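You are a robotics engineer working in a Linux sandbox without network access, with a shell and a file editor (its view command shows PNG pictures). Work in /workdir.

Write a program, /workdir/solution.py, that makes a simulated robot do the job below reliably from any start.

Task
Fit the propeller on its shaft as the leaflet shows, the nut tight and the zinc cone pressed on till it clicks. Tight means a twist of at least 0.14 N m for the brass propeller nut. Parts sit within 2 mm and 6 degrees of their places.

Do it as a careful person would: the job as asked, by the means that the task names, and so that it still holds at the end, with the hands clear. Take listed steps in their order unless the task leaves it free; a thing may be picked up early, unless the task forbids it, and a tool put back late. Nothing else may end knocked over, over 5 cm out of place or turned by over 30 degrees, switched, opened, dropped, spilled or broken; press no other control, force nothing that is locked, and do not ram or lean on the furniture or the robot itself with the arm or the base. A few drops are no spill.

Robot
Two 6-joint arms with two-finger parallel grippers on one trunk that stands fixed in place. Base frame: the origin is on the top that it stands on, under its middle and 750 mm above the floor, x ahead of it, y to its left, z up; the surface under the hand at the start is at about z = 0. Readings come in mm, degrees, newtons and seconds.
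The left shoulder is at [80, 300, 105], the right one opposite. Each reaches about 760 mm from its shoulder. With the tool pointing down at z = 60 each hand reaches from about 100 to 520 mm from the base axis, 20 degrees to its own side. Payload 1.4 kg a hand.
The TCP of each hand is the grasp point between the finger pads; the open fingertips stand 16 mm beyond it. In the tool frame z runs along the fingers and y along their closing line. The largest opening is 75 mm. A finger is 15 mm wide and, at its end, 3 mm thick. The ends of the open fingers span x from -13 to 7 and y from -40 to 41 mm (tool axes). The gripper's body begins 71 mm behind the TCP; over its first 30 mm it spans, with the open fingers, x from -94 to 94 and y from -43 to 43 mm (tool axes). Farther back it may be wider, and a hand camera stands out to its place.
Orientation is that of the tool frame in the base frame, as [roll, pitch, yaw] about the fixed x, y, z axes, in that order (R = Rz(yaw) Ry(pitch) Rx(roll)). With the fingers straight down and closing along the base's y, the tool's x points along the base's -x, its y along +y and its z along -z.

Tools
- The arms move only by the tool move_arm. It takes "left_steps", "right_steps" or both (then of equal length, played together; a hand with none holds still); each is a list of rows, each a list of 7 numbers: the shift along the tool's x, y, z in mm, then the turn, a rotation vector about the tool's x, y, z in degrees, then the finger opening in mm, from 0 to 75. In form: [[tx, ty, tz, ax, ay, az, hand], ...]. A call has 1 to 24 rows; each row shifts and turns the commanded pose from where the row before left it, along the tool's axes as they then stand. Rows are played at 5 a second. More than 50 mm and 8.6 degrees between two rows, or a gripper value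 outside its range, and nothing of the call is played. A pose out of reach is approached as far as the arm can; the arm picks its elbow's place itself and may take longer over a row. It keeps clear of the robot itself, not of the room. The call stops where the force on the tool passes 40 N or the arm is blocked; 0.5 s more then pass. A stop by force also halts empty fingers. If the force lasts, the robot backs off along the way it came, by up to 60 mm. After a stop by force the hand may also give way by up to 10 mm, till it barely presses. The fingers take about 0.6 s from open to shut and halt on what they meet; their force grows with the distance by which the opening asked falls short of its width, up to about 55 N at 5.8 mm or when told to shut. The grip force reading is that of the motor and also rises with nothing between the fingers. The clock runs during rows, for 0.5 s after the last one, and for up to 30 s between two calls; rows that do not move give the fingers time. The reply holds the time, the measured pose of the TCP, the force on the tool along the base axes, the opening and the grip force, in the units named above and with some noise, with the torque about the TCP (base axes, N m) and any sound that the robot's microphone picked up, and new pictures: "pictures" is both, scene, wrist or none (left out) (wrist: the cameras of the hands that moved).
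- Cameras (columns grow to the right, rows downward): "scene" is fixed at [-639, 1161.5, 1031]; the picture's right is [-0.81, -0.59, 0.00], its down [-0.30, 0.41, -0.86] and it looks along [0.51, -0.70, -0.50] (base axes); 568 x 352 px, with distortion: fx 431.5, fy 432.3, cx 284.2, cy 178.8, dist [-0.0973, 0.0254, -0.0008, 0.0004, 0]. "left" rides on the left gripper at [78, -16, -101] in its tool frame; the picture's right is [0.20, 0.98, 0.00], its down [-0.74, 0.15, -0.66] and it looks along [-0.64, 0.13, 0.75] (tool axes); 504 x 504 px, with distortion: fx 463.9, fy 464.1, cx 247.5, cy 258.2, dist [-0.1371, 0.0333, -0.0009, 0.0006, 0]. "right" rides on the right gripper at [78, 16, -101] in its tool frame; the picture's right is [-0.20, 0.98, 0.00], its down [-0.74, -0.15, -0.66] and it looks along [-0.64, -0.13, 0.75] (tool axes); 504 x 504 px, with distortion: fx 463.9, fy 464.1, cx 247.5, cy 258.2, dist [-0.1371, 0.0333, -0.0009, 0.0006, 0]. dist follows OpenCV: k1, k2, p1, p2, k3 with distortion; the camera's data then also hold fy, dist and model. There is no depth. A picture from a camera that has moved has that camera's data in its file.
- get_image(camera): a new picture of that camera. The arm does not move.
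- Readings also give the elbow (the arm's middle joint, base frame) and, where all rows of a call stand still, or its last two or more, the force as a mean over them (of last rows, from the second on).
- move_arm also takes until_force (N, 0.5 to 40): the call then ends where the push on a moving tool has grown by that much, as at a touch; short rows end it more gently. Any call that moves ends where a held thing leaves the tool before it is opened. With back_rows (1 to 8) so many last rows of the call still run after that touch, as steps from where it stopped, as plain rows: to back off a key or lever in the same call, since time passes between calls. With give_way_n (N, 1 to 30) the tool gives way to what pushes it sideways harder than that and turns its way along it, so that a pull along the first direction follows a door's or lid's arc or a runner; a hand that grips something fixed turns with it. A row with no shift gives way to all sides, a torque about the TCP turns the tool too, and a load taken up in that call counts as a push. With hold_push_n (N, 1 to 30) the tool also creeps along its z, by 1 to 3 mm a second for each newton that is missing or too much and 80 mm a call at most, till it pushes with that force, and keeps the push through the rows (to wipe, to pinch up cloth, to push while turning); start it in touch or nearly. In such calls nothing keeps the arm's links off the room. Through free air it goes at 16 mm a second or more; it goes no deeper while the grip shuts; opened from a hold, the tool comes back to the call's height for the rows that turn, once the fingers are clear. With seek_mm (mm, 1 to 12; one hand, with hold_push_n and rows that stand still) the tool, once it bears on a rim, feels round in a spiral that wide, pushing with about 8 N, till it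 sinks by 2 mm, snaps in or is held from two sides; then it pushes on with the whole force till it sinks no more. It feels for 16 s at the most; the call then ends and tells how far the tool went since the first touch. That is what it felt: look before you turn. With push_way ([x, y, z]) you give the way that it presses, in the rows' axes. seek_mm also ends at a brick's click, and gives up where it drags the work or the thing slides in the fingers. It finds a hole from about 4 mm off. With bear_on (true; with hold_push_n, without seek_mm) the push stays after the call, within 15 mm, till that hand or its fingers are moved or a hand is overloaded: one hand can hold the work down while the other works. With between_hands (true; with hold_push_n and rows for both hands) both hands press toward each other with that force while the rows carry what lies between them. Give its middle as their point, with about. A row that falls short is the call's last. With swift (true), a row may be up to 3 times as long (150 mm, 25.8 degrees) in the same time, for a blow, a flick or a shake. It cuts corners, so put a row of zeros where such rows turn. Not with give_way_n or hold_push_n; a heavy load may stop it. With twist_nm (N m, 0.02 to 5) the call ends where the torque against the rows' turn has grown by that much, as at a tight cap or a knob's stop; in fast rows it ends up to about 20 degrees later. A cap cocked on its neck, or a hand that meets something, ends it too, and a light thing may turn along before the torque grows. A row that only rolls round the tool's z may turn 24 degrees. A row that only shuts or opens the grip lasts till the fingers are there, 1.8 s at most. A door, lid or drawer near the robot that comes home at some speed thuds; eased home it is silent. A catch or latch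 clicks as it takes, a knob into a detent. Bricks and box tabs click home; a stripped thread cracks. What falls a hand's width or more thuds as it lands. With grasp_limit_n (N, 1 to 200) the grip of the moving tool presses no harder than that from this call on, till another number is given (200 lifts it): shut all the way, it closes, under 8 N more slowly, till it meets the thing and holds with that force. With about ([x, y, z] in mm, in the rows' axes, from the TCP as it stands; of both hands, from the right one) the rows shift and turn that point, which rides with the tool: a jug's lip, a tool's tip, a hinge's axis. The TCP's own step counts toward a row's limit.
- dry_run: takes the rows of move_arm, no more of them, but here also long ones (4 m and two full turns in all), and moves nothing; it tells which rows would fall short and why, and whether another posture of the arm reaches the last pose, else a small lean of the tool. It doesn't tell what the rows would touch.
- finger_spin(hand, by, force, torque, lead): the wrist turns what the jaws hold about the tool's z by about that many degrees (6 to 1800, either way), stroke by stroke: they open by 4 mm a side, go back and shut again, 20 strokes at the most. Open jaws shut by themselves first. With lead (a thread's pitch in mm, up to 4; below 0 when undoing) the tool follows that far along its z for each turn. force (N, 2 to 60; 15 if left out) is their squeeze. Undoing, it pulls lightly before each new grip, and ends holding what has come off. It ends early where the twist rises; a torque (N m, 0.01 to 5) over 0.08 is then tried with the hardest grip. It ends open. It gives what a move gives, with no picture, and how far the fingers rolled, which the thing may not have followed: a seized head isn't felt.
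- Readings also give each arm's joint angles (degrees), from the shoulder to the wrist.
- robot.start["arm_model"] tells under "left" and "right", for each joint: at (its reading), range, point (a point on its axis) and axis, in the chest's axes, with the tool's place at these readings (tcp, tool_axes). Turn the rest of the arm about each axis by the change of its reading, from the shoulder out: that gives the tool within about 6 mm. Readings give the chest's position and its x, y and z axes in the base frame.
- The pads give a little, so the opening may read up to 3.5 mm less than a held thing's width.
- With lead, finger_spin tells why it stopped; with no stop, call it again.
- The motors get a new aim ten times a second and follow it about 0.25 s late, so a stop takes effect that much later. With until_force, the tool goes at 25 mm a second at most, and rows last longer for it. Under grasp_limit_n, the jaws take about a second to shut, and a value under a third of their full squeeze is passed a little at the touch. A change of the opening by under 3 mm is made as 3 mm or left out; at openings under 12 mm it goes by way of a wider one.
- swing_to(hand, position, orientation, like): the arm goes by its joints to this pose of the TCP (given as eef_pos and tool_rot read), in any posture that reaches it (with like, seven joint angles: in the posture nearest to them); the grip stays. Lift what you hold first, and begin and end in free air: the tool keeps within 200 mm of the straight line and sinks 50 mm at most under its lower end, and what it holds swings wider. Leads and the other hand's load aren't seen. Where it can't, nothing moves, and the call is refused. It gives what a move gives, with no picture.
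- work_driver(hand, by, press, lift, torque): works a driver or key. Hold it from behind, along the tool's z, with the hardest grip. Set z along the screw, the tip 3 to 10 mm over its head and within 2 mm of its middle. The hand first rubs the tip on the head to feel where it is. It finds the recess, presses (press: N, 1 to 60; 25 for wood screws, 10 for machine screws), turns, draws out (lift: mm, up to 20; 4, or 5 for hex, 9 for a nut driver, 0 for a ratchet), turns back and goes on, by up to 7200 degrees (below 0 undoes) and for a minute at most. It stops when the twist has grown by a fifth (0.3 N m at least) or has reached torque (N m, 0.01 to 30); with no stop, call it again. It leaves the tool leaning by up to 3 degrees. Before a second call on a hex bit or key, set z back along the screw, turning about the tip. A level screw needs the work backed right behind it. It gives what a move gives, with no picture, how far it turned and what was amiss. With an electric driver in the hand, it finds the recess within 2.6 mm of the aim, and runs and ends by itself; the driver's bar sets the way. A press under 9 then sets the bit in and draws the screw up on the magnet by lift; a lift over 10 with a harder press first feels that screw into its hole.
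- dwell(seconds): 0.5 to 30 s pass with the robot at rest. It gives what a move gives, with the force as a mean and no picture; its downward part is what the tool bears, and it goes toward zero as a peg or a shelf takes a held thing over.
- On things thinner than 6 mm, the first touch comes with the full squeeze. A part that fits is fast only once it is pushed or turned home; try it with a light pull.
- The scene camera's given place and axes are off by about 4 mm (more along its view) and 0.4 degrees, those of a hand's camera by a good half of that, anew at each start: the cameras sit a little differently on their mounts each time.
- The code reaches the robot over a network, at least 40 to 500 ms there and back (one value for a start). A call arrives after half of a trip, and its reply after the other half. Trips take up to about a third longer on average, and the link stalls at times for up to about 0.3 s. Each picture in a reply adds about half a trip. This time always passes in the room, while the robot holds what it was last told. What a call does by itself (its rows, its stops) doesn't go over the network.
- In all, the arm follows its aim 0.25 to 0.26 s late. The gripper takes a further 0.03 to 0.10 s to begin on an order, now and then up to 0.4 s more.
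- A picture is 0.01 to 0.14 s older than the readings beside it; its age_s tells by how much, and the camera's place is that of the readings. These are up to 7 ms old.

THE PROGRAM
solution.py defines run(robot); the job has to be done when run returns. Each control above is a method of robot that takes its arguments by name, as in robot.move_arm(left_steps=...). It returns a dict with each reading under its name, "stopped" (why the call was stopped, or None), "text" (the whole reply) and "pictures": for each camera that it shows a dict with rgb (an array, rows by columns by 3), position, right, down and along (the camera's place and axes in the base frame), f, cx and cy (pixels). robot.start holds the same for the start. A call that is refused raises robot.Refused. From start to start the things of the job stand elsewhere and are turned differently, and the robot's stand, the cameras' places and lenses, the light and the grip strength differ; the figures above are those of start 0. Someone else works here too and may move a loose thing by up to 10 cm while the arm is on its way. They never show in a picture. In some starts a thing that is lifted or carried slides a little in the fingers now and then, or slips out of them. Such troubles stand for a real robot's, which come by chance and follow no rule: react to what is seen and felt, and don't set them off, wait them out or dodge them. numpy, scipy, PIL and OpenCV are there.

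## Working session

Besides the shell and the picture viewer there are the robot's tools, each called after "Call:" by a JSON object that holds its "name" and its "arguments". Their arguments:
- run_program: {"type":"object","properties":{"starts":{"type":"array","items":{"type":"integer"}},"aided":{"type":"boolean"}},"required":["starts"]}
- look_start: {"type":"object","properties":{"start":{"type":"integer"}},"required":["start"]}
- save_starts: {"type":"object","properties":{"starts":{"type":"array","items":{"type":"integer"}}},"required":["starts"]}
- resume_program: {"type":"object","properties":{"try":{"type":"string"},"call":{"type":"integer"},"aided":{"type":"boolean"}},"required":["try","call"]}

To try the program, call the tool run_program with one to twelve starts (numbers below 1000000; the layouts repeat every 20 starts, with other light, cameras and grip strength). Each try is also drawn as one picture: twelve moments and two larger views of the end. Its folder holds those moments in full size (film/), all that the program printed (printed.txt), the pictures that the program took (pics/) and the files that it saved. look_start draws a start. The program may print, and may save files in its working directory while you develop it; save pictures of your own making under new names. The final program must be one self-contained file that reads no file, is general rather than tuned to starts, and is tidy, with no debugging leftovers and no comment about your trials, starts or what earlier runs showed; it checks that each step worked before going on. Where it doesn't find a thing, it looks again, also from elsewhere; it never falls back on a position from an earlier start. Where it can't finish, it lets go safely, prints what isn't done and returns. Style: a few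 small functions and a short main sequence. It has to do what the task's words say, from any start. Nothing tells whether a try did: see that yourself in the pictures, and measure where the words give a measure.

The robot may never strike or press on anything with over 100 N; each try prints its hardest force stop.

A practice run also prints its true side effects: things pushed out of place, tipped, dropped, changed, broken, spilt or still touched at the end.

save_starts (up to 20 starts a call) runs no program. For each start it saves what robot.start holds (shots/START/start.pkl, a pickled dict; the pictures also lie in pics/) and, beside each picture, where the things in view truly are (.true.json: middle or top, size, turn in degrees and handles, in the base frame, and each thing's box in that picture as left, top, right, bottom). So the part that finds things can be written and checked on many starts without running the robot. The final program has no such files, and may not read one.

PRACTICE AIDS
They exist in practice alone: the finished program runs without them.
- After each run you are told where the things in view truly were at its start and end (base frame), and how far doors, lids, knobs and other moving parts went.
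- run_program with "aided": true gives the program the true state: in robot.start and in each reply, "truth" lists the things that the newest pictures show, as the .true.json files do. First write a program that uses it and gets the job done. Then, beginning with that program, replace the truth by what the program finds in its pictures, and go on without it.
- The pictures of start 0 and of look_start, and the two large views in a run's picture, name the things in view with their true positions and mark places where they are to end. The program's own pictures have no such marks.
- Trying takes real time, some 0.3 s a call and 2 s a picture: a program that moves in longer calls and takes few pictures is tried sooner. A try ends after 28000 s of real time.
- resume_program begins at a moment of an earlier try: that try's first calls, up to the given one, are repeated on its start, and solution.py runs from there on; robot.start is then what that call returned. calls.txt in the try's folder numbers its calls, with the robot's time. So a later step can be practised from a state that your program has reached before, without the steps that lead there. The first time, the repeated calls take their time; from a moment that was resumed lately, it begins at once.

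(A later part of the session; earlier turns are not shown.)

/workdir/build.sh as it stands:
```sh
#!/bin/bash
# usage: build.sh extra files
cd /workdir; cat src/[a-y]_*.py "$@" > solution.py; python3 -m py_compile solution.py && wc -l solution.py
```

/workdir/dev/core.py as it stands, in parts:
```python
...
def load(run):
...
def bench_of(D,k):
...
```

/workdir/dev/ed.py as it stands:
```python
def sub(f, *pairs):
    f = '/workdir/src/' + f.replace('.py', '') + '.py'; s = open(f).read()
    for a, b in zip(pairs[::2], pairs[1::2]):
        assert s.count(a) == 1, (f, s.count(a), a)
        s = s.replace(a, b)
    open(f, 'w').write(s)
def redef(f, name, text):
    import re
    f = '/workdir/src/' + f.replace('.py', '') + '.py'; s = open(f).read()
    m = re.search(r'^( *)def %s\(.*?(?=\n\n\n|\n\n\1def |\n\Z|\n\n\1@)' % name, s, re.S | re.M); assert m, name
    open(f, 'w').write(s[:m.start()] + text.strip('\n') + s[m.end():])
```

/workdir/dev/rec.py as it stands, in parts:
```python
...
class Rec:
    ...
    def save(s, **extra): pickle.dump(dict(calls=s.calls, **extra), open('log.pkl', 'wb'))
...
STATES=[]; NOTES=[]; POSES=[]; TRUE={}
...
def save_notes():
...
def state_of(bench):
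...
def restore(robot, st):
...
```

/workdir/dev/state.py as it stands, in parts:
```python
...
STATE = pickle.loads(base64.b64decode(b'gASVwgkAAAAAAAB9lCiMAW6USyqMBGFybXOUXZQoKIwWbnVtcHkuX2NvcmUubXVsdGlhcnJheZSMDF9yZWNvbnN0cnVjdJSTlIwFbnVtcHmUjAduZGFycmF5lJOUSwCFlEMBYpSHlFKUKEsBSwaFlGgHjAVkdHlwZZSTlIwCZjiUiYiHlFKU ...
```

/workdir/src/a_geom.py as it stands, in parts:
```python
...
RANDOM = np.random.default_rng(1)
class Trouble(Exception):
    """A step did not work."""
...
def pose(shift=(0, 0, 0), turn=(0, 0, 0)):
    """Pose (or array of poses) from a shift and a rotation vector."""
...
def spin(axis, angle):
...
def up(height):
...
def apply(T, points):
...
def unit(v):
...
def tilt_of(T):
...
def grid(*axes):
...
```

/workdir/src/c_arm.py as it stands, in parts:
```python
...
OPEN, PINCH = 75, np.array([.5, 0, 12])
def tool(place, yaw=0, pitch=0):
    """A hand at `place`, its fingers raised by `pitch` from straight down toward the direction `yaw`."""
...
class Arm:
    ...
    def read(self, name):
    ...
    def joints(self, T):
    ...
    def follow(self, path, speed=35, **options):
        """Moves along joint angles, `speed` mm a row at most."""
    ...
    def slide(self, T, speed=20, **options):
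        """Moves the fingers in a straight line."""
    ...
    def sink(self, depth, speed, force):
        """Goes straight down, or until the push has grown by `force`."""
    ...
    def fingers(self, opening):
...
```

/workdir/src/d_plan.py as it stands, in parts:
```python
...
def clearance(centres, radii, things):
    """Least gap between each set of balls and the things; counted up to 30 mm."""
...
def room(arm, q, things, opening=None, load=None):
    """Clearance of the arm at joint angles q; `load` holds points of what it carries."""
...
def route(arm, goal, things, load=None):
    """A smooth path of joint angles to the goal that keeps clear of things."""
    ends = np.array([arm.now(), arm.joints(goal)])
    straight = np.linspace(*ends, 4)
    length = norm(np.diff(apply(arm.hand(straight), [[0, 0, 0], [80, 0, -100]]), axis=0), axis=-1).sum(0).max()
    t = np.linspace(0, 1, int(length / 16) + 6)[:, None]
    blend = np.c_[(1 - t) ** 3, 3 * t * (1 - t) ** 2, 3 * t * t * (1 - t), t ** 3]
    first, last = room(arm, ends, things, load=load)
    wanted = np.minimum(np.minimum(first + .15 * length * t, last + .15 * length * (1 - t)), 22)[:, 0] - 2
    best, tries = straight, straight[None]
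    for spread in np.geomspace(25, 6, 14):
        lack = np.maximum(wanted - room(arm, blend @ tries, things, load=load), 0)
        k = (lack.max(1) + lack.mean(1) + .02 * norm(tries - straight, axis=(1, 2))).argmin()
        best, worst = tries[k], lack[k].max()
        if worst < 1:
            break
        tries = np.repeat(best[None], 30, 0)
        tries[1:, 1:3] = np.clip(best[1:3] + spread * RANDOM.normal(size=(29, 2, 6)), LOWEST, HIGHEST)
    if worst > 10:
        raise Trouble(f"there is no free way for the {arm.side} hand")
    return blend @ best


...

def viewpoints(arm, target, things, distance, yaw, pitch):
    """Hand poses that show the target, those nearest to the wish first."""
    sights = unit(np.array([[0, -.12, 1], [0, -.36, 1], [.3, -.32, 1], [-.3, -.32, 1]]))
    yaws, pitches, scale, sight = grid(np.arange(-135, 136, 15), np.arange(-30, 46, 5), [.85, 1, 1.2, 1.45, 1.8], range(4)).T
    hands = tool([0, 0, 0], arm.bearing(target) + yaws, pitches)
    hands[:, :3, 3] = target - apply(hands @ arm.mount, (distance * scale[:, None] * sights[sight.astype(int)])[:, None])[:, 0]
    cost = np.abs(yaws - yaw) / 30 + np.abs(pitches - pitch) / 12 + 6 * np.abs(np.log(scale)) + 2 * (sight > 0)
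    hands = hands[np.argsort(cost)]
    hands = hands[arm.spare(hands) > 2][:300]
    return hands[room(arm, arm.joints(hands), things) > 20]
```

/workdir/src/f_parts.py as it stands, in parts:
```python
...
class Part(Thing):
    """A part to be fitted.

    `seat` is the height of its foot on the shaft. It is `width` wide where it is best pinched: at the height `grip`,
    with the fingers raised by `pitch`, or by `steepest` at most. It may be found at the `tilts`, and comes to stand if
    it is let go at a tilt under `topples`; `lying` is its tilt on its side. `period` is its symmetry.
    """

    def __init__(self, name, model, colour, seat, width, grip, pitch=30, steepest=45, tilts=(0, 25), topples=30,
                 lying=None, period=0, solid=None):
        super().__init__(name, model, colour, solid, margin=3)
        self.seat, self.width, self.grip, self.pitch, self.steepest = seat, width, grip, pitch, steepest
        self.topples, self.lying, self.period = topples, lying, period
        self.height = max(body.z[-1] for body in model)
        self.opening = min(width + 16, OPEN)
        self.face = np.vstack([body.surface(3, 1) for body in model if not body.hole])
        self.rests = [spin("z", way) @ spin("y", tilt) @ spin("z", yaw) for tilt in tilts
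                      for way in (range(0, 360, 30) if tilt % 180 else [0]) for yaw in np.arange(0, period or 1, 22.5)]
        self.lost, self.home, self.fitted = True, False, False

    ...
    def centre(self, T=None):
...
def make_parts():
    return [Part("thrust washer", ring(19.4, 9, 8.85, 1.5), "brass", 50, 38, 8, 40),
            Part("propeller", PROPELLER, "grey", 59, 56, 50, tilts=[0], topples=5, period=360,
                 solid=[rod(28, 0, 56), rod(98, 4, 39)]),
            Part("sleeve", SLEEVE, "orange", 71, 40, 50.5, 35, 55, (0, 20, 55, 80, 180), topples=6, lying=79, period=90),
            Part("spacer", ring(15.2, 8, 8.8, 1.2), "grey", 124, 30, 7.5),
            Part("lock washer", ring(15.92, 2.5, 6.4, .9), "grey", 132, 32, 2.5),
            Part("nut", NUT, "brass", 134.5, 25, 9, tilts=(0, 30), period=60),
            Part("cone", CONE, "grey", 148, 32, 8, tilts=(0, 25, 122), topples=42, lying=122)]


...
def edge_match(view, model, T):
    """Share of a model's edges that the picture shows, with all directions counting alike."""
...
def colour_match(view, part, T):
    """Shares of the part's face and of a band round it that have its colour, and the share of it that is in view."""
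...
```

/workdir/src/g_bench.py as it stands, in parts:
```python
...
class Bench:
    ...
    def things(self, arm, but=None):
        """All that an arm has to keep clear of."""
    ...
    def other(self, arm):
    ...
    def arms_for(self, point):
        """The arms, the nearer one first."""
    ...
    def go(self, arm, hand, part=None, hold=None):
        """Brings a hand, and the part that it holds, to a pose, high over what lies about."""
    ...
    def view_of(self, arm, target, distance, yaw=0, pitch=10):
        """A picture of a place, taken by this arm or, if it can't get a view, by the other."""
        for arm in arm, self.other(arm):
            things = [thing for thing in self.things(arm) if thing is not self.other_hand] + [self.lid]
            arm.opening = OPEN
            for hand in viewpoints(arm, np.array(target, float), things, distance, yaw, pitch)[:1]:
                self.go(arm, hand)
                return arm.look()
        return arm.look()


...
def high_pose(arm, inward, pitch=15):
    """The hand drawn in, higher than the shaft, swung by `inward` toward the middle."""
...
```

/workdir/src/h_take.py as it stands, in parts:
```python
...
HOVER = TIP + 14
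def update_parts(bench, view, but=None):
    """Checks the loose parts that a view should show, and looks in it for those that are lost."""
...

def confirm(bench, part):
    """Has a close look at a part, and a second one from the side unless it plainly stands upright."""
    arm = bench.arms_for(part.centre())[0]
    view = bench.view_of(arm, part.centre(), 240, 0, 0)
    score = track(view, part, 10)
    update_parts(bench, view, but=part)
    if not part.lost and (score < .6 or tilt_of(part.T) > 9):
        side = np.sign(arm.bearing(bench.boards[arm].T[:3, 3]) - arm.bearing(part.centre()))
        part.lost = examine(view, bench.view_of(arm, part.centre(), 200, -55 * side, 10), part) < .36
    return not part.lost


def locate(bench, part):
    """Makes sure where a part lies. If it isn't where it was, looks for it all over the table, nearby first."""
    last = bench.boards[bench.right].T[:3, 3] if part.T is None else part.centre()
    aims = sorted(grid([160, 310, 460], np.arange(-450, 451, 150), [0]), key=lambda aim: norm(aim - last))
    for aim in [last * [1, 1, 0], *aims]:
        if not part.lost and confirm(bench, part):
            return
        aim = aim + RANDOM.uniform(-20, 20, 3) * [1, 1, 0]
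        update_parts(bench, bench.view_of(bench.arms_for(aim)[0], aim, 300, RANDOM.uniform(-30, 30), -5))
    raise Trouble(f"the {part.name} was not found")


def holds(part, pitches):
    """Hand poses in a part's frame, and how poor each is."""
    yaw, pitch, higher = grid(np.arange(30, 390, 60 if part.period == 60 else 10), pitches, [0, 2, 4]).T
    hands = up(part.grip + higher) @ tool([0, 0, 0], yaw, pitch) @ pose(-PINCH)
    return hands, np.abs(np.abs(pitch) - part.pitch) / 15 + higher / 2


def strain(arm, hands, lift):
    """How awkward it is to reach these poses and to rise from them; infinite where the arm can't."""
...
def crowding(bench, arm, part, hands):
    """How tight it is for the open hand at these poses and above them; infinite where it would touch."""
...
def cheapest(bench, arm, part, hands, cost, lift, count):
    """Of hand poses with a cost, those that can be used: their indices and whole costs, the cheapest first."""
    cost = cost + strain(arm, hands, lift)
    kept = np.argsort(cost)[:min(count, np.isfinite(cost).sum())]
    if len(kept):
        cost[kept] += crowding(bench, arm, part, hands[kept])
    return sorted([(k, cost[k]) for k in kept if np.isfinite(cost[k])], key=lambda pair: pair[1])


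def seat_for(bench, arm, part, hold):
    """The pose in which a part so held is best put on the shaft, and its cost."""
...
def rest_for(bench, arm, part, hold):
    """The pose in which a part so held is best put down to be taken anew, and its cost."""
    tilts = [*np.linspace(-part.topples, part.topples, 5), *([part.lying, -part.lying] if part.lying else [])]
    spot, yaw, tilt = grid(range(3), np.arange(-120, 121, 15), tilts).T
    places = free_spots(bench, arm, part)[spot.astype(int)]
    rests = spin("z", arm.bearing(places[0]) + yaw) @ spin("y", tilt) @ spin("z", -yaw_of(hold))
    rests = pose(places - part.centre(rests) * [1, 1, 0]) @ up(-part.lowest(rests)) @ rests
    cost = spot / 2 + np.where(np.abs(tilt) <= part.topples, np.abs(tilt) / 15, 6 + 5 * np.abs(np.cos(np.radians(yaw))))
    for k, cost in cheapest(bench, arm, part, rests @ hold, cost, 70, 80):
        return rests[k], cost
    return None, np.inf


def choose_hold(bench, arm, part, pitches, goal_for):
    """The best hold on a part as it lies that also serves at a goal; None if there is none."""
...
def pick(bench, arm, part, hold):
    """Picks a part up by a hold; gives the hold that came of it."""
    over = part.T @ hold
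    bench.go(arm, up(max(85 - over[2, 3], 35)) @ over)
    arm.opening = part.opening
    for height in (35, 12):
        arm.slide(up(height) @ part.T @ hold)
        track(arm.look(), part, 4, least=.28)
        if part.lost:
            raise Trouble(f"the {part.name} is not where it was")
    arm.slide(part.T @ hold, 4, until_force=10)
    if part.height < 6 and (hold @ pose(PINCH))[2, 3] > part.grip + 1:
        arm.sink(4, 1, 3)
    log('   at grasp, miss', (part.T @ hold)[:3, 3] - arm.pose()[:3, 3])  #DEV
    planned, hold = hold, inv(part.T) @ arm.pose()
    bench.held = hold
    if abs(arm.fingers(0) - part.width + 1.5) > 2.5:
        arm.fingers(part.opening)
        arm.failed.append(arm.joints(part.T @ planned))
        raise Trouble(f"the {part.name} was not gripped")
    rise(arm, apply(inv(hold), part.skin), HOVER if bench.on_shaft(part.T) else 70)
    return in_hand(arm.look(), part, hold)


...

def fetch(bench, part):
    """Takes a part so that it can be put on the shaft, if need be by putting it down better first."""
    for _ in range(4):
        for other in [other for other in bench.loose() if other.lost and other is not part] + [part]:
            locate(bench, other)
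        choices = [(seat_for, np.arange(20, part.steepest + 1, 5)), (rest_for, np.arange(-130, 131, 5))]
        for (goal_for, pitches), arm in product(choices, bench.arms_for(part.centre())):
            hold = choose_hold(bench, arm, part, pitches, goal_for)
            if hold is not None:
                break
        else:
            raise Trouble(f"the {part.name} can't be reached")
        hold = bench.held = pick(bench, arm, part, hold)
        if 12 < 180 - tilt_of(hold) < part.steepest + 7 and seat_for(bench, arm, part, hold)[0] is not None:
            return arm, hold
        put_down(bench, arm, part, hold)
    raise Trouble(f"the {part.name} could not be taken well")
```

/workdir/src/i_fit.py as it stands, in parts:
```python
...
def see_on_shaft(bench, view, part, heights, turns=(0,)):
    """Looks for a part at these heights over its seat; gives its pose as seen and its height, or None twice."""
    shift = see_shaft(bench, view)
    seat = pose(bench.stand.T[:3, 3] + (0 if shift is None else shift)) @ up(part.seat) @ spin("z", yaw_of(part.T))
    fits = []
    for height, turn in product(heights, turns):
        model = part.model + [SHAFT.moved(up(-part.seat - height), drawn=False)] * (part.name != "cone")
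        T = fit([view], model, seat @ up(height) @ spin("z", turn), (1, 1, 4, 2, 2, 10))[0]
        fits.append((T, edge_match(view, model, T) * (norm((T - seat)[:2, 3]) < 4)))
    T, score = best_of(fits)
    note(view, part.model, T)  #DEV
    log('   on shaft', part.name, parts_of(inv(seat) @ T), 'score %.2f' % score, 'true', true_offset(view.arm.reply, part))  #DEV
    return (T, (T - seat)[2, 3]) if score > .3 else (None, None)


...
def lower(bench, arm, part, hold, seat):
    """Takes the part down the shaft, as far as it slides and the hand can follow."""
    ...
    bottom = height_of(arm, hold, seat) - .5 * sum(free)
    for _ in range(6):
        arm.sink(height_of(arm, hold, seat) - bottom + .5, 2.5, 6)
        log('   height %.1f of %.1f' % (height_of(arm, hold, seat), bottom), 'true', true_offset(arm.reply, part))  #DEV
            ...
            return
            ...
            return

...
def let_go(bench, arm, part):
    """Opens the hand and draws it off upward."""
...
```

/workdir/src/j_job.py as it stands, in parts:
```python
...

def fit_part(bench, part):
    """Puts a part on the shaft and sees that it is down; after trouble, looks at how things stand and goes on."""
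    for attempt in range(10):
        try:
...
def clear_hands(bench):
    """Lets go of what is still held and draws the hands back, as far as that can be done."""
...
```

```bash
cd /workdir && cat > /tmp/e.py <<'E'
exec(open('/workdir/dev/ed.py').read())
sub('d_plan', 'for spread in np.geomspace(25, 6, 14):', 'for spread in (2, 3, 3, 4, 6, 8, 11, 15, 20, *np.geomspace(25, 6, 12)):')
sub('d_plan', '''def viewpoints(arm, target, things, distance, yaw, pitch):
    """Hand poses that show the target, those nearest to the wish first."""''',
'''def viewpoints(arm, target, things, screens, distance, yaw, pitch):
    """Hand poses that show the target past the screens, those nearest to the wish first."""''',
'''    hands = hands[np.argsort(cost)]
''', '''    hidden = clearance(np.linspace(target, (hands @ arm.mount)[:, :3, 3], 24, axis=1)[:, 2:], 10, screens) < 0
    hands = hands[np.argsort(cost + 8 * hidden)]
''')
sub('g_bench', '''        for arm in arm, self.other(arm):
''', '''        screens = [part for part in self.parts if part.fitted and part.name == "propeller"]
        for arm in arm, self.other(arm):
''', 'things, distance, yaw, pitch)[:1]', 'things, screens, distance, yaw, pitch)[:1]')
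sub('i_fit', '''        fits.append((T, edge_match(view, model, T) * (norm((T - seat)[:2, 3]) < 4)))''',
'''        likely = norm((T - seat)[:2, 3]) < 4 and colour_match(view, part, T)[0] > .15
        fits.append((T, edge_match(view, model, T) * likely))''',
'if score > .3 else (None, None)', 'if score > (.5 if part.thin else .33) else (None, None)')
sub('f_parts', '''it is let go at a tilt under `topples`; `lying` is its tilt on its side. `period` is its symmetry.''',
'''it is let go at a tilt under `topples`, or to lie on its side from the tilts `lying`. `period` is its symmetry.''',
'''steepest=45, tilts=(0, 25), topples=30,
                 lying=None,''', '''steepest=45, tilts=(0, 25, 90), topples=48,
                 lying=(),''',
'''        self.opening = min(width + 16, OPEN)
''', '''        self.opening, self.thin = min(width + 16, OPEN), self.height < 6
''',
'tilts=[0], topples=5', 'tilts=(0, 18), topples=5', 'lying=79,', 'lying=(79, 108),', '134.5, 25, 9, tilts=(0, 30), period=60', '134.5, 25, 9, tilts=(0, 30, 90), topples=44, period=60',
'132, 32, 2.5)', '132, 32, 2.5, tilts=(0, 25))', 'lying=122', 'lying=[122]')
sub('h_take', '''def confirm(bench, part):''', '''def confirm(bench, part, yaw):''', 'part.centre(), 240, 0, 0)', 'part.centre(), 240, yaw, 0)', '200, -55 * side, 10)', '200, yaw - 55 * side, 10)',
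'''    for aim in [last * [1, 1, 0], *aims]:
        if not part.lost and confirm(bench, part):
            return
        aim = aim + RANDOM.uniform(-20, 20, 3) * [1, 1, 0]
        update_parts(bench, bench.view_of(bench.arms_for(aim)[0], aim, 300, RANDOM.uniform(-30, 30), -5))
''', '''    yaw = 0
    for aim in [last * [1, 1, 0], *aims]:
        if not part.lost and confirm(bench, part, yaw):
            return
        aim, yaw = aim + RANDOM.uniform(-20, 20, 3) * [1, 1, 0], RANDOM.uniform(-30, 30)
        update_parts(bench, bench.view_of(bench.arms_for(aim)[0], aim, 300, yaw, -5))
''',
'''    yaw, pitch, higher = grid(np.arange(30, 390, 60 if part.period == 60 else 10), pitches, [0, 2, 4]).T
    hands = up(part.grip + higher) @ tool([0, 0, 0], yaw, pitch) @ pose(-PINCH)
    return hands, np.abs(np.abs(pitch) - part.pitch) / 15 + higher / 2
''', '''    hexagon = part.period == 60
    yaw, pitch, shallow = grid(np.arange(0, 360, 30 if hexagon else 10), pitches, [0, 2, 4]).T
    hands = up(part.grip + np.where(np.abs(pitch) > 110, -shallow, shallow)) @ tool([0, 0, 0], yaw, pitch) @ pose(-PINCH)
    cost = np.abs(np.abs(pitch) - part.pitch) / 15 + shallow / 2
    by_corners = hexagon & (yaw % 60 == 0)
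    return hands, np.where(by_corners & (tilt_of(part.T) < 60), np.inf, cost)
''',
'*([part.lying, -part.lying] if part.lying else [])]', '*part.lying, *np.negative(part.lying)]',
'if part.height < 6 and', 'if part.thin and',
'''    if abs(arm.fingers(0) - part.width + 1.5) > 2.5:''', '''    if not -4 < arm.fingers(0) - part.width < (5 if part.period == 60 and tilt_of(part.T) > 60 else 1):''',
'np.arange(-130, 131, 5)', 'np.arange(-175, 181, 5)',
'''            raise Trouble(f"the {part.name} can't be reached")
        hold = bench''', '''            rake(bench, part)
            continue
        hold = bench''',
'for _ in range(4):\n        for other', 'for _ in range(6):\n        for other',
'''def fetch(bench, part):''', '''def rake(bench, part):
    """Draws a part that can't be gripped where it lies into the open, with the shut fingertips on top of it."""
    top = np.r_[part.centre()[:2], apply(part.T, part.skin)[:, 2].max()]
    way = top - bench.stand.T[:3, 3]
    if norm(way[:2]) > 140:
        way = bench.boards[bench.arms_for(top)[0]].T[:3, 3] - top
    shift = pose(55 * unit(way * [1, 1, 0]))
    stages = np.array([up(70) @ shift, up(25) @ shift, up(12) @ shift, up(8), pose(), shift])
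    yaw, pitch, roll = grid(np.arange(0, 360, 15), np.arange(0, 61, 10), np.arange(0, 360, 45)).T
    hands = tool(top, yaw, pitch) @ spin("z", roll) @ up(-16)
    for arm in bench.arms_for(top):
        cost = strain(arm, hands, 10) + strain(arm, shift @ hands, 70) + pitch / 10
        others = [thing for thing in bench.things(arm, part) if thing is not bench.other_hand]
        for hand in hands[np.argsort(cost)[:np.isfinite(cost).sum()]]:
            if room(arm, arm.joints(stages @ hand), others, 1).min() > 0:
                log('   rake', arm.side, top, way, 'pitch %.0f' % (180 - tilt_of(hand)), arm.joints(hand))  #DEV
                arm.fingers(0)
                bench.go(arm, stages[0] @ hand)
                arm.follow(arm.joints(stages[1:4] @ hand), 12, until_force=15)
                arm.sink(20, 1.5, 4)
                arm.slide(shift @ arm.pose(), 5, hold_push_n=5, push_way=(-arm.pose()[2, :3]).tolist())
                part.lost = True
                return let_go(bench, arm, part)
    raise Trouble(f"the {part.name} can't be reached")


def fetch(bench, part):''')
E
python3 /tmp/e.py && cat > dev/routes.py <<'E'
exec(open('/workdir/dev/core.py').read())
log=lambda *a:None
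import re
for run in sys.argv[1:]:
    D=load(run); out=[]
    for k in range(7):
        b=bench_of(D,k); part=b.parts[k]; arm=b.arms_for(part.centre())[0]
        hold=choose_hold(b,arm,part,np.arange(20,part.steepest+1,5),seat_for)
        if hold is None: continue
        load_=apply(inv(hold),part.skin); H=part.T@hold; H=up(70-apply(H,load_)[:,2].min())@H
        goal=up(HOVER+5-part.seat)@seat_for(b,arm,part,hold)[0]@hold
        arm.now=lambda:arm.joints(H); arm.opening=0; o=b.other(arm); o.pose=lambda:high_pose(o,-20); arm.read=lambda n:part.width
        t=time.time(); q=route(arm,goal,b.things(arm,part)+[b.lid],load_)
        z=apply(arm.hand(q),load_)[...,2].min(1); out.append(f'{z[len(z)//3]:.0f}/{z[len(z)*2//3]:.0f}/{z.max():.0f} ({time.time()-t:.1f}s)')
    print(run,*out)
E
python3 dev/routes.py 026_start4 026_start1 025_start16 025_start8
```

```text
026_start4 104/164/182 (0.2s) 135/176/185 (0.2s) 129/175/182 (0.1s) 124/173/184 (0.1s) 131/171/180 (0.1s) 116/166/181 (0.2s) 139/179/184 (0.1s)
026_start1 125/173/183 (0.1s) 159/188/188 (0.3s) 134/172/180 (0.1s) 136/176/183 (0.1s) 128/174/182 (0.1s) 132/176/183 (0.1s) 139/178/183 (0.0s)
025_start16 120/168/181 (0.1s) 141/188/192 (0.2s) 102/152/180 (0.7s) 110/163/180 (0.1s) 129/171/182 (0.1s) 125/173/183 (0.1s)
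025_start8 150/188/190 (0.1s) 132/178/188 (0.2s) 127/171/181 (0.1s) 136/178/184 (0.1s) 134/175/183 (0.1s) 120/173/183 (0.2s)
```

```bash
cd /workdir && ls dev; grep -l restore dev/*; grep -n -A2 'DROP sleeve' runs/027_start4/log.txt | cut -c1-100;  grep -n -A2 'DROP nut' runs/027_start15/log.txt | cut -c1-100;  grep -n -A2 'DROP prop' runs/027_start2/log.txt | cut -c1-100; sed -n 146,150p runs/027_start4/calls.txt | cut -c1-150
```

```text
absent.py
boards.py
core.py
crop.py
drop.py
ed.py
kin.py
l.sh
lg.sh
lib0.py
lib1.py
mk.py
mont.py
offs009.pkl
ov.py
rec.py
routes.py
see.py
sleeves.pkl
standfits.pkl
stat.py
state.py
t1.py
t10.py
t2.py
t3.py
t4.py
t5.py
t6.py
t7.py
t8.py
t9.py
u1.py
u10.py
u2.py
u3.py
u4.py
u4r.py
u5.py
u6.py
u7.py
u8.py
u9.py
v1.py
v2.py
v3.py
v4.py
vis.py
x_a.py
x_all.py
x_cone.py
x_nut.py
x_seek.py
x_self.py
x_survey.py
x_survey2.py
dev/rec.py
dev/x_cone.py
dev/x_nut.py
dev/x_seek.py
213:   DROP sleeve 3 [253.8 -67.7 289.5]
214-!! TROUBLE test drop
215-  #147 t265.0 r n1 d[0. 0. 0. 0. 0. 0.] w56 {} -> [248.3, -49.6, 304.0] F [-0.1, 0.3, 0.5] M [-0
484:   DROP nut 10 [191.    9.1 235.2]
485-!! TROUBLE test drop
486-  #313 t545.2 r n1 d[0. 0. 0. 0. 0. 0.] w41 {} -> [191.3, 22.3, 247.2] F [-0.8, -1.4, -1.9] M [0
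143:   DROP propeller 5 [221.   36.8 285.9]
144-!! TROUBLE test drop
145-  #103 t202.8 l n1 d[0. 0. 0. 0. 0. 0.] w72 {} -> [220.3, 44.0, 281.4] F [-0.1, 0.8, -2.3] M [-0
146 264.1 s move_arm
147 265.0 s move_arm
148 269.1 s move_arm
149 269.9 s move_arm
150 273.0 s move_arm
```

```bash
cd /workdir && cat dev/state.py dev/x_cone.py | cut -c1-200 | head -30
```

```text
import base64
STATE = pickle.loads(base64.b64decode(b'gASVwgkAAAAAAAB9lCiMAW6USyqMBGFybXOUXZQoKIwWbnVtcHkuX2NvcmUubXVsdGlhcnJheZSMDF9yZWNvbnN0cnVjdJSTlIwFbnVtcHmUjAduZGFycmF5lJOUSwCFlEMBYpSHlFKUKEsBSwaFlGgHjAVkdHlw
def tr(arm, part, hold, seat, what):
    t = truth(arm.reply, KEY[part.name]); T = arm.pose() @ inv(hold)
    log('  >', what, T[:3, 3] - seat[:3, 3], parts_of(inv(seat) @ T)[3:], 'F', arm.read('contact_force'), 'w', arm.read('gripper_width'), '| true', t and (t['centre'], t['foot_top_z'], t['tilt']))
def run(robot):
    robot = Rec(robot); states = []
    try:
        bench = restore(robot, STATE); arm = bench.right
        part = bench.parts[5]; hold, seat = STATE['extra']
        let_go(bench, arm, part)
        part.T, part.fitted = bench.stand.T @ up(part.seat) @ inv(pose(turn=parts_of(bench.stand.T)[3:])) @ pose(turn=parts_of(arm.pose() @ inv(hold))[3:] * [0, 0, 1]), True
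        check_seated(bench, arm, part)
        part = bench.parts[6]
        locate(bench, arm, part)
        hold = plan(bench, arm, part, seats(bench, part), HOVER + 5 - part.seat, np.arange(20, 51, 5))
        hold = pick(bench, arm, part, hold)
        hold, seat = aim(bench, arm, part, hold)
        states.append(dict(state_of(bench), extra=(hold, seat)))
        arm.approach(up(TIP + 3 - part.seat) @ seat @ hold); tr(arm, part, hold, seat, 'over')
        for f in (5, 10, 15, 20, 25, 30):
            arm.slide(up(-6) @ seat @ hold, 2, until_force=f); tr(arm, part, hold, seat, f'push {f}')
        arm.look()
        arm.slide(up(4) @ arm.pose(), 1, until_force=5); tr(arm, part, hold, seat, 'pull')
        let_go(bench, arm, part)
        part.T, part.fitted = pose(bench.stand.T[:3, 3] - seat[:3, 3] + [0, 0, part.seat]) @ seat, True
        check_seated(bench, arm, part)
    except Exception:
        import traceback; log(traceback.format_exc())
    finally:
```

```bash
cd /workdir && cat > dev/x_res.py <<'E'


def run(robot):
    robot = Rec(robot)
    bench = restore(robot, STATE); k = STATE['k']
    if STATE['drop']:
        arm = getattr(bench, STATE['drop']); bench.out = {arm}; arm.opening = 60
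        part = bench.parts[k]; part.T, part.lost = pose(arm.pose()[:3, 3]), True
    try:
        for part in bench.parts[k:k + STATE['count']]:
            log('==', part.name); STATES.append(state_of(bench))
            fit_part(bench, part)
        log('== DONE', time.process_time())
    except (Trouble, robot.Refused) as trouble: log('!! FAILED', trouble); print('FAILED')
    except Exception: import traceback; log('!! FAILED', traceback.format_exc()); print('CRASH')
    clear_hands(bench)
    robot.save(states=STATES, notes=save_notes(), poses=POSES)
E
cat > dev/res.py <<'E'
# usage: res.py run k count [call side] [extra files]
import sys,pickle,base64,subprocess
a=sys.argv[1:]; extra=[x for x in a if x.endswith('.py')]; a=[x for x in a if x not in extra]
D=pickle.load(open(f'/workdir/runs/{a[0]}/log.pkl','rb')); k=int(a[1]); st=dict([s for s in D['states'] if sum(s['fitted'])==k][0],k=k,count=int(a[2]),drop=None)
if len(a)>3: st.update(n=int(a[3]),drop=a[4])
open('/workdir/dev/state.py','w').write(f"\nimport base64\nSTATE = pickle.loads(base64.b64decode({base64.b64encode(pickle.dumps(st))}))\n")
subprocess.run(['/workdir/build.sh','dev/rec.py','dev/state.py','dev/x_res.py',*extra]); print('resume at call',st['n'])
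E
sed -i 's/attempt in range(10)/attempt in range(10)/' src/j_job.py; python3 dev/res.py 027_start4 2 1 147 right
```

```text
1563 solution.py
resume at call 147
```

Call:
{"name": "resume_program", "arguments": {"try": "027_start4", "call": 147, "aided": true}}

```text
start 4: the program ran to its end; ended at 2367 s after 824 calls; force stops 0; side effects: none; picture: runs/028_start4/film.png
truly, at the start (base frame, mm): propeller shaft stand middle [323.0, 34.0, 80.0], turned 95.0 degrees; brass thrust washer middle [454.0, -242.0, 10.0], turned 166.0 degrees; white propeller middle [319.0, 266.0, 37.0], turned -90.0 degrees; orange drive sleeve middle [198.0, -115.0, 36.0], turned -140.0 degrees; steel spacer middle [446.0, -104.0, 10.0], turned 180.0 degrees; dark lock washer middle [285.0, -155.0, 18.0], turned -90.0 degrees; brass propeller nut middle [424.0, -335.0, 15.0], turned 106.0 degrees; zinc nose cone middle [410.0, -163.0, 25.0], turned -93.0 degrees; propeller board middle [315.0, 275.0, 11.0], turned -90.0 degrees; hardware board middle [315.0, -225.0, 11.0], turned -90.0 degrees; propeller leaflet middle [588.0, 50.0, 133.0], turned -89.0 degrees; used spark plug middle [224.0, -645.0, 45.0], turned -180.0 degrees; spark plug block middle [224.0, -645.0, 15.0], turned -180.0 degrees
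truly, at the end (base frame, mm): propeller shaft stand middle [323.0, 34.0, 80.0], turned 95.0 degrees; brass thrust washer middle [323.0, 34.0, 55.0], turned -136.0 degrees; white propeller middle [313.0, 31.0, 87.0], turned -128.0 degrees; orange drive sleeve middle [246.0, -68.0, 18.0], turned -92.0 degrees; steel spacer middle [446.0, -104.0, 10.0], turned -180.0 degrees; dark lock washer middle [287.0, -156.0, 18.0], turned -33.0 degrees; brass propeller nut middle [425.0, -336.0, 15.0], turned 107.0 degrees; zinc nose cone middle [411.0, -164.0, 25.0], turned -92.0 degrees; propeller board middle [316.0, 276.0, 11.0], turned -90.0 degrees; hardware board middle [316.0, -226.0, 11.0], turned -90.0 degrees; used spark plug middle [224.0, -645.0, 45.0], turned -180.0 degrees; used spark plug middle [260.0, -645.0, 45.0], turned -180.0 degrees; spark plug block middle [224.0, -645.0, 15.0], turned -180.0 degrees
truly, parts that move: plug tester hood turns from 0 (shut) to 100 (open) degrees: -0 at the start, -0 to -0 on the way, -0 at the end
sleeve: the sleeve was not found
sleeve: the sleeve could not be taken well
sleeve: the sleeve could not be taken well
sleeve: the sleeve could not be taken well
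sleeve: the sleeve could not be taken well
sleeve: the sleeve could not be taken well
sleeve: the sleeve could not be taken well
sleeve: the sleeve could not be taken well
sleeve: the sleeve could not be taken well
sleeve: the sleeve could not be taken well
FAILED
```

```bash
cd /workdir && grep -v '^  #' runs/028_start4/log.txt | grep -v 'track' | cut -c1-170 | head -30; grep -m2 -A8 '   rake' runs/028_start4/log.txt | cut -c1-330
```

```text
== sleeve
   found sleeve [281.  -78.3  16.2] tilt 78 score 0.57
   examine sleeve [283.5 -80.   18.2] tilt 79 score 0.60 [(0.6, 79), (0.6, 79), (0.6, 79)] true [([283.0, -66.0, 16.0], 79)]
   plan sleeve seat_for 0 cost inf 
   plan sleeve seat_for 0 cost inf 
   plan sleeve rest_for 0 cost inf 
   plan sleeve rest_for 0 cost inf 
   rake right [283.5 -80.   42.5] [ -44.2 -103.3   42.5] pitch 10 [ 36.8   9.7 110.1  49.5  -6.9  51. ]
   found sleeve [278.6 -79.1  16.8] tilt 83 score 0.59
   found spacer [ 436.7 -120.5   10.6] tilt 25 score 0.33
   examine sleeve [279.3 -81.7  18.3] tilt 84 score 0.59 [(0.59, 84), (0.59, 84), (0.59, 84)] true [([282.0, -68.0, 17.0], 83)]
   plan sleeve seat_for 0 cost inf 
   plan sleeve seat_for 0 cost inf 
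   plan sleeve rest_for 0 cost inf 
   plan sleeve rest_for 0 cost inf 
   rake right [279.3 -81.7  40.7] [ -48.4 -105.    40.7] pitch 10 [ 41.2   6.5 113.   47.5   1.1  54.8]
   found sleeve [276.1 -89.5  19.2] tilt 80 score 0.51
   examine sleeve [279.8 -88.4  20.2] tilt 86 score 0.65 [(0.65, 86), (0.47, 75), (0.23, 78)] true [([280.0, -74.0, 18.0], 86)]
   plan sleeve seat_for 0 cost inf 
   plan sleeve seat_for 0 cost inf 
   plan sleeve rest_for 0 cost inf 
   plan sleeve rest_for 0 cost inf 
   rake right [279.8 -88.4  41.5] [ -48.  -111.6   41.5] pitch 0 [ 39.4  15.  103.   58.9  -0.4  53.2]
   found sleeve [266.7 -89.   26.1] tilt 64 score 0.37
   found spacer [197.3 288.5  17.5] tilt 89 score 0.38
!! TROUBLE the sleeve was not found
   found sleeve [277.2 -87.5  21.4] tilt 85 score 0.40
   examine sleeve [280.  -87.8  19.4] tilt 87 score 0.64 [(0.64, 87), (0.37, 77)] true [([280.0, -74.0, 18.0], 86)]
   plan sleeve seat_for 0 cost inf 
   plan sleeve seat_for 0 cost inf 
   rake right [283.5 -80.   42.5] [ -44.2 -103.3   42.5] pitch 10 [ 36.8   9.7 110.1  49.5  -6.9  51. ]
  #154 t280.6 r n1 d[0. 0. 0. 0. 0. 0.] w0 {} -> [306.4, -126.0, 107.8] F [0.8, 0.0, -0.4] M [0.02, 0.0, 0.01] w 0.0 g 42.4  
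  #155 t285.5 r n20 d[  5.6  69.7 -17.8   4.2  -5.  134. ] w0 {} -> [266.6, -116.8, 129.6] F [0.3, 1.0, 0.3] M [0.0, -0.01, 0.02] w 0.0 g 42.3  
  #156 t290.8 r n10 d[-5.1 42.  73.1 -0.  -0.1  0.6] w0 {'until_force': 15} -> [287.7, -64.2, 68.1] F [-1.1, -1.6, -0.5] M [0.04, 0.01, 0.01] w 0.0 g 42.9  
  #157 t293.4 r n14 d[ 0.4 -4.2 19.6  0.   0.   0. ] w0 {'until_force': 4} -> [288.5, -63.4, 58.1] F [-0.2, -0.4, 2.7] M [-0.02, -0.05, 0.01] w 0.0 g 42.7 stopped in row 10 (right hand): the force on the tool changed by as much as was asked; the commanded pose now lies on the row's line, as far along as the tool got {'stopped in
  #158 t296.3 r n11 d[  5.2 -54.1 -12.3   0.2  -0.3  -0.1] w0 {'hold_push_n': 5, 'push_way': [0.004322377977897094, -0.1815482389161064, 0.9833725407977776]} -> [270.4, -116.2, 40.2] F [1.5, 1.0, 0.2] M [-0.04, 0.02, -0.03] w 0.0 g 42.6  
  #159 t297.7 r n1 d[0. 0. 0. 0. 0. 0.] w56 {} -> [270.4, -115.2, 40.4] F [-2.3, -0.7, 0.9] M [0.01, 0.01, -0.02] w 56.2 g 0.0  
  #160 t299.2 r n4 d[ -1.   10.5 -50.6   0.    0.    0. ] w56 {} -> [269.2, -116.2, 91.0] F [0.5, 0.1, -0.7] M [0.0, -0.01, 0.01] w 56.2 g 0.0  
  #161 t301.1 r n5 d[ 87.4  54.6 -53.9   9.    3.5 -31.3] w75 {} -> [182.4, -66.3, 150.7] F [-0.7, -1.1, -1.5] M [0.03, 0.04, -0.02] w 74.9 g 0.0  
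--
   rake right [279.3 -81.7  40.7] [ -48.4 -105.    40.7] pitch 10 [ 41.2   6.5 113.   47.5   1.1  54.8]
  #167 t314.7 r n1 d[0. 0. 0. 0. 0. 0.] w0 {} -> [251.8, -125.5, 108.0] F [-0.4, -0.1, 0.3] M [0.0, -0.02, 0.01] w 0.0 g 42.6  
  #168 t318.1 r n13 d[-15.8  15.9 -16.8   6.9  -3.1  89.6] w0 {} -> [259.2, -115.2, 127.4] F [0.6, 0.1, -0.6] M [0.02, 0.03, 0.03] w 0.0 g 42.8  
  #169 t323.2 r n10 d[ 1.3 44.2 70.1  0.1 -0.   0.4] w0 {'until_force': 15} -> [279.5, -64.4, 67.2] F [-1.1, -1.9, -1.0] M [0.03, 0.05, 0.0] w 0.0 g 43.3  
  #170 t326.9 r n14 d[ 2.8 -3.1 19.7  0.  -0.   0. ] w0 {'until_force': 4} -> [281.3, -63.1, 49.4] F [-1.4, -0.5, 0.1] M [0.0, -0.02, 0.0] w 0.0 g 42.5 stopped in row 14 (right hand): the force on the tool changed by as much as was asked; the commanded pose now lies on the row's line, as far along as the tool got {'stopped in ro
  #171 t329.9 r n11 d[  6.1 -54.3 -10.3   0.1  -0.3  -0.1] w0 {'hold_push_n': 5, 'push_way': [0.12570551387706588, -0.12175858510592476, 0.9845674028393923]} -> [261.3, -114.9, 35.3] F [0.3, 1.7, 0.0] M [0.0, -0.01, 0.02] w 0.0 g 42.7  
  #172 t331.2 r n1 d[0. 0. 0. 0. 0. 0.] w56 {} -> [262.0, -114.7, 35.6] F [-0.8, -0.4, -0.3] M [0.02, -0.02, -0.03] w 55.9 g 0.1  
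  #173 t332.7 r n4 d[ -8.    8.6 -55.3   0.    0.    0. ] w56 {} -> [261.3, -114.5, 92.1] F [1.1, -0.6, -0.8] M [0.01, -0.01, 0.01] w 55.9 g 0.1  
  #174 t335.7 r n11 d[ 34.5 -13.5 -63.    1.    9.8 -72.1] w75 {} -> [225.2, -141.1, 148.8] F [-0.9, -2.0, -1.4] M [0.0, -0.02, -0.03] w 74.9 g 0.1  
```

```bash
cd /workdir && grep 'examine sleeve' runs/028_start4/log.txt | sed 's/.*true//' | awk 'NR%4==1' | head -20; python3 dev/see.py 028_start4 162,176,190,300,500,600,700,800 380
```

```text
 [([283.0, -66.0, 16.0], 79)]
 [([276.0, -84.0, 16.0], 79)]
 [([275.0, -83.0, 16.0], 79)]
 [([271.0, -84.0, 17.0], 83)]
 [([264.0, -77.0, 17.0], 83)]
 [([264.0, -77.0, 17.0], 83)]
 [([252.0, -70.0, 18.0], 83)]
 [([252.0, -70.0, 17.0], 83)]
 [([252.0, -69.0, 17.0], 83)]
 [([252.0, -69.0, 17.0], 83)]
 [([252.0, -69.0, 17.0], 83)]
 [([248.0, -71.0, 18.0], 86)]
 [([247.0, -69.0, 18.0], 86)]
 [([247.0, -68.0, 18.0], 86)]
 [([246.0, -68.0, 18.0], 86)]
```

View /workdir/pics/m.png

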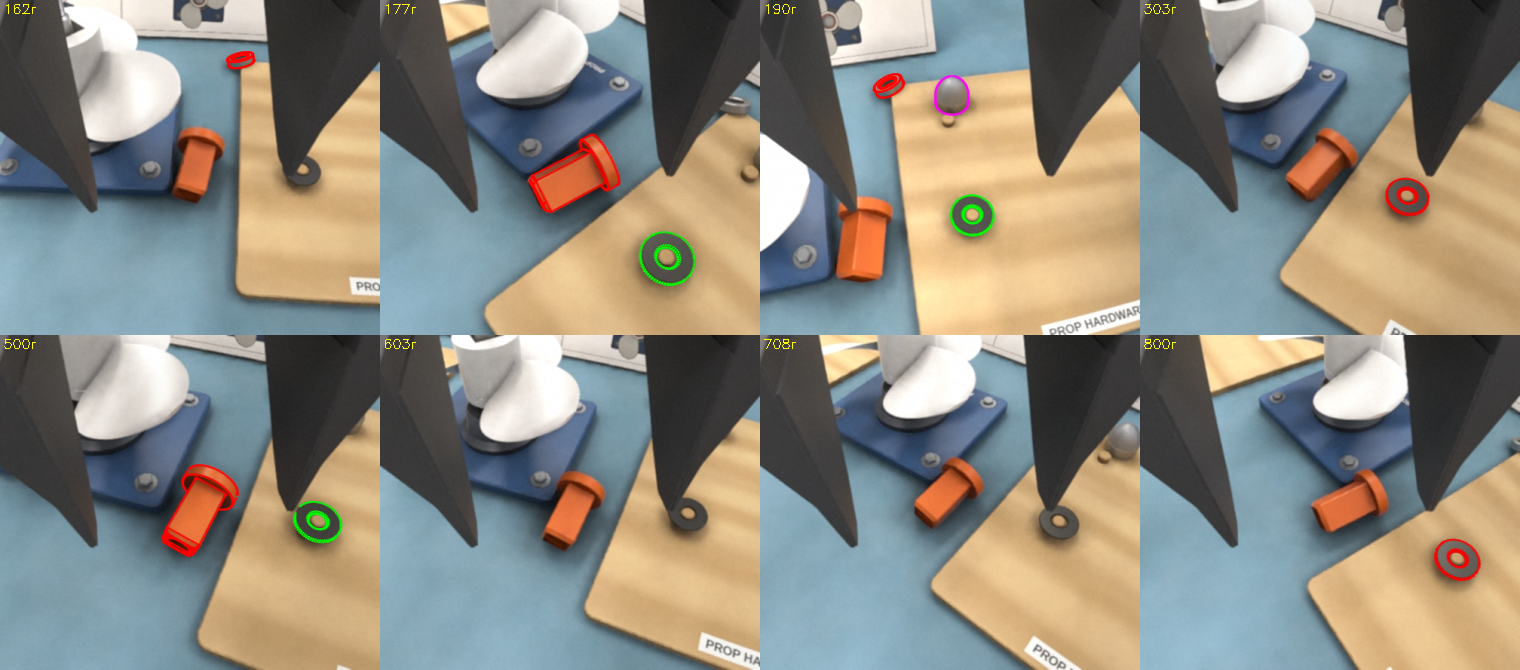

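```bash
cd /workdir && cat > /tmp/t.py <<'E'
exec(open('/workdir/dev/core.py').read())
D=pickle.load(open('/workdir/runs/028_start4/log.pkl','rb')); D0=load('027_start4')
b=bench_of(D0,2); part=b.parts[2]
P=[p for p in D['poses'] if p[2]=='examine' and p[3]=='sleeve']
for p in P[0],P[-1]:
    part.T=p[4]; print(part.centre(),part.T[:3,2],b.stand.T[:3,3])
    ways,cost=holds(part,np.arange(-175,181,5)); hands=part.T@ways
    for arm in b.arms:
        st=strain(arm,hands,70); ok=np.flatnonzero(np.isfinite(st)); cr=crowding(b,arm,part,hands[ok]); good=ok[np.isfinite(cr)]
        rank=np.argsort(np.argsort(cost+st))
        print(arm.side,len(ok),len(good),np.sort(rank[good])[:5],(180-tilt_of(ways[good])).round()[:30])
        up_=ok[tilt_of(hands[ok])>150]
        if len(up_): print({t.name+str(i):room(arm,arm.joints(hands[up_]),[t],part.opening).max().round(1) for i,t in enumerate(b.things(arm,part))})
E
python3 /tmp/t.py
```

```text
[283.53 -79.99  18.16] [ 0.97 -0.15  0.19] [327.74  23.27   0.  ]
left 553 0 [] []
{'stand0': np.float64(6.4), 'leaflet1': np.float64(30.0), 'table2': np.float64(16.0), 'board3': np.float64(30.0), 'board4': np.float64(23.0), 'thrust washer5': np.float64(30.0), 'propeller6': np.float64(-19.0), 'spacer7': np.float64(30.0), 'lock washer8': np.float64(30.0), 'nut9': np.float64(30.0), 'cone10': np.float64(30.0), "arm's foot11": np.float64(30.0), "arm's foot12": np.float64(30.0), 'trunk13': np.float64(30.0), 'other hand14': np.float64(30.0)}
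right 733 0 [] []
{'stand0': np.float64(17.5), 'leaflet1': np.float64(30.0), 'table2': np.float64(17.6), 'board3': np.float64(30.0), 'board4': np.float64(17.5), 'thrust washer5': np.float64(30.0), 'propeller6': np.float64(-14.5), 'spacer7': np.float64(30.0), 'lock washer8': np.float64(30.0), 'nut9': np.float64(30.0), 'cone10': np.float64(30.0), "arm's foot11": np.float64(30.0), "arm's foot12": np.float64(30.0), 'trunk13': np.float64(30.0), 'other hand14': np.float64(30.0)}
[246.27 -80.32  20.34] [ 0.99 -0.14  0.07] [327.74  23.27   0.  ]
left 669 0 [] []
{'stand0': np.float64(5.4), 'leaflet1': np.float64(30.0), 'table2': np.float64(15.7), 'board3': np.float64(30.0), 'board4': np.float64(21.0), 'thrust washer5': np.float64(30.0), 'propeller6': np.float64(-15.6), 'spacer7': np.float64(30.0), 'lock washer8': np.float64(30.0), 'nut9': np.float64(30.0), 'cone10': np.float64(30.0), "arm's foot11": np.float64(30.0), "arm's foot12": np.float64(30.0), 'trunk13': np.float64(30.0), 'other hand14': np.float64(30.0)}
right 865 0 [] []
{'stand0': np.float64(16.6), 'leaflet1': np.float64(30.0), 'table2': np.float64(16.0), 'board3': np.float64(30.0), 'board4': np.float64(19.9), 'thrust washer5': np.float64(30.0), 'propeller6': np.float64(-2.0), 'spacer7': np.float64(30.0), 'lock washer8': np.float64(30.0), 'nut9': np.float64(30.0), 'cone10': np.float64(30.0), "arm's foot11": np.float64(30.0), "arm's foot12": np.float64(30.0), 'trunk13': np.float64(30.0), 'other hand14': np.float64(30.0)}
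```

```bash
cd /workdir && cat > /tmp/e.py <<'E'
exec(open('/workdir/dev/ed.py').read())
sub('h_take', '''def rake(bench, part):''', '''def open_way(bench, arm, part):
    """The shift that takes a part to the handiest place that it can slide to."""
    shifts = apply(spin("z", np.arange(0, 360, 10)), np.outer(np.arange(0, 101, 10), [1, 0, 0]))
    gaps = clearance(apply(up(4) @ part.T, part.skin) + shifts[..., None, :], 0, bench.things(arm, part))
    shifts = shifts[np.cumprod(gaps > min(gaps[0, 0], 0) - 2, 1) > 0]
    from_stand, from_arm = (norm(part.centre() + shifts - place, axis=1) for place in (bench.stand.T[:3, 3], arm.base))
    return shifts[np.argmax(np.minimum(from_stand, 190) - np.abs(from_arm - 290) / 3 + RANDOM.uniform(0, 8, len(shifts)))]


def rake(bench, part):''',
'''    way = top - bench.stand.T[:3, 3]
    if norm(way[:2]) > 140:
        way = bench.boards[bench.arms_for(top)[0]].T[:3, 3] - top
    shift = pose(55 * unit(way * [1, 1, 0]))
''', '''    shift = pose(open_way(bench, bench.arms_for(top)[0], part))
''', "top, way, 'pitch", "top, shift[:3, 3], 'pitch",
'''                part.lost = True
                return let_go''', '''                part.T = shift @ part.T
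                return let_go''',
'''    cost = cost + strain(arm, hands, lift)
    kept''', '''    cost = np.where(tilt_of(hands) > 115, cost + strain(arm, hands, lift), np.inf)
    kept''')
E
python3 /tmp/e.py; sed -i 's/attempt in range(10)/attempt in range(ATTEMPTS)/; s/^def fit_part/ATTEMPTS = 10\n\n\ndef fit_part/' src/j_job.py; echo 'ATTEMPTS = 4' >> dev/x_res.py; python3 dev/res.py 027_start4 2 1 147 right
```

```text
1573 solution.py
resume at call 147
```

Call:
{"name": "resume_program", "arguments": {"try": "027_start4", "call": 147, "aided": true}}

```text
start 4: the program ran to its end; ended at 430 s after 73 calls; force stops 0; side effects: none; picture: runs/029_start4/film.png
truly, at the start (base frame, mm): propeller shaft stand middle [323.0, 34.0, 80.0], turned 95.0 degrees; brass thrust washer middle [454.0, -242.0, 10.0], turned 166.0 degrees; white propeller middle [319.0, 266.0, 37.0], turned -90.0 degrees; orange drive sleeve middle [198.0, -115.0, 36.0], turned -140.0 degrees; steel spacer middle [446.0, -104.0, 10.0], turned 180.0 degrees; dark lock washer middle [285.0, -155.0, 18.0], turned -90.0 degrees; brass propeller nut middle [424.0, -335.0, 15.0], turned 106.0 degrees; zinc nose cone middle [410.0, -163.0, 25.0], turned -93.0 degrees; propeller board middle [315.0, 275.0, 11.0], turned -90.0 degrees; hardware board middle [315.0, -225.0, 11.0], turned -90.0 degrees; propeller leaflet middle [588.0, 50.0, 133.0], turned -89.0 degrees; used spark plug middle [224.0, -645.0, 45.0], turned -180.0 degrees; spark plug block middle [224.0, -645.0, 15.0], turned -180.0 degrees
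truly, at the end (base frame, mm): propeller shaft stand middle [323.0, 34.0, 80.0], turned 95.0 degrees; white propeller middle [313.0, 31.0, 87.0], turned -129.0 degrees; orange drive sleeve middle [323.0, 34.0, 98.0], turned -129.0 degrees; steel spacer middle [446.0, -104.0, 10.0], turned 179.0 degrees; dark lock washer middle [285.0, -155.0, 18.0], turned -90.0 degrees; brass propeller nut middle [424.0, -335.0, 15.0], turned 106.0 degrees; zinc nose cone middle [410.0, -163.0, 25.0], turned -93.0 degrees; propeller board middle [316.0, 276.0, 11.0], turned -90.0 degrees; hardware board middle [315.0, -225.0, 11.0], turned -90.0 degrees; used spark plug middle [224.0, -645.0, 45.0], turned -180.0 degrees; used spark plug middle [260.0, -645.0, 45.0], turned -180.0 degrees; spark plug block middle [224.0, -645.0, 15.0], turned -180.0 degrees
```

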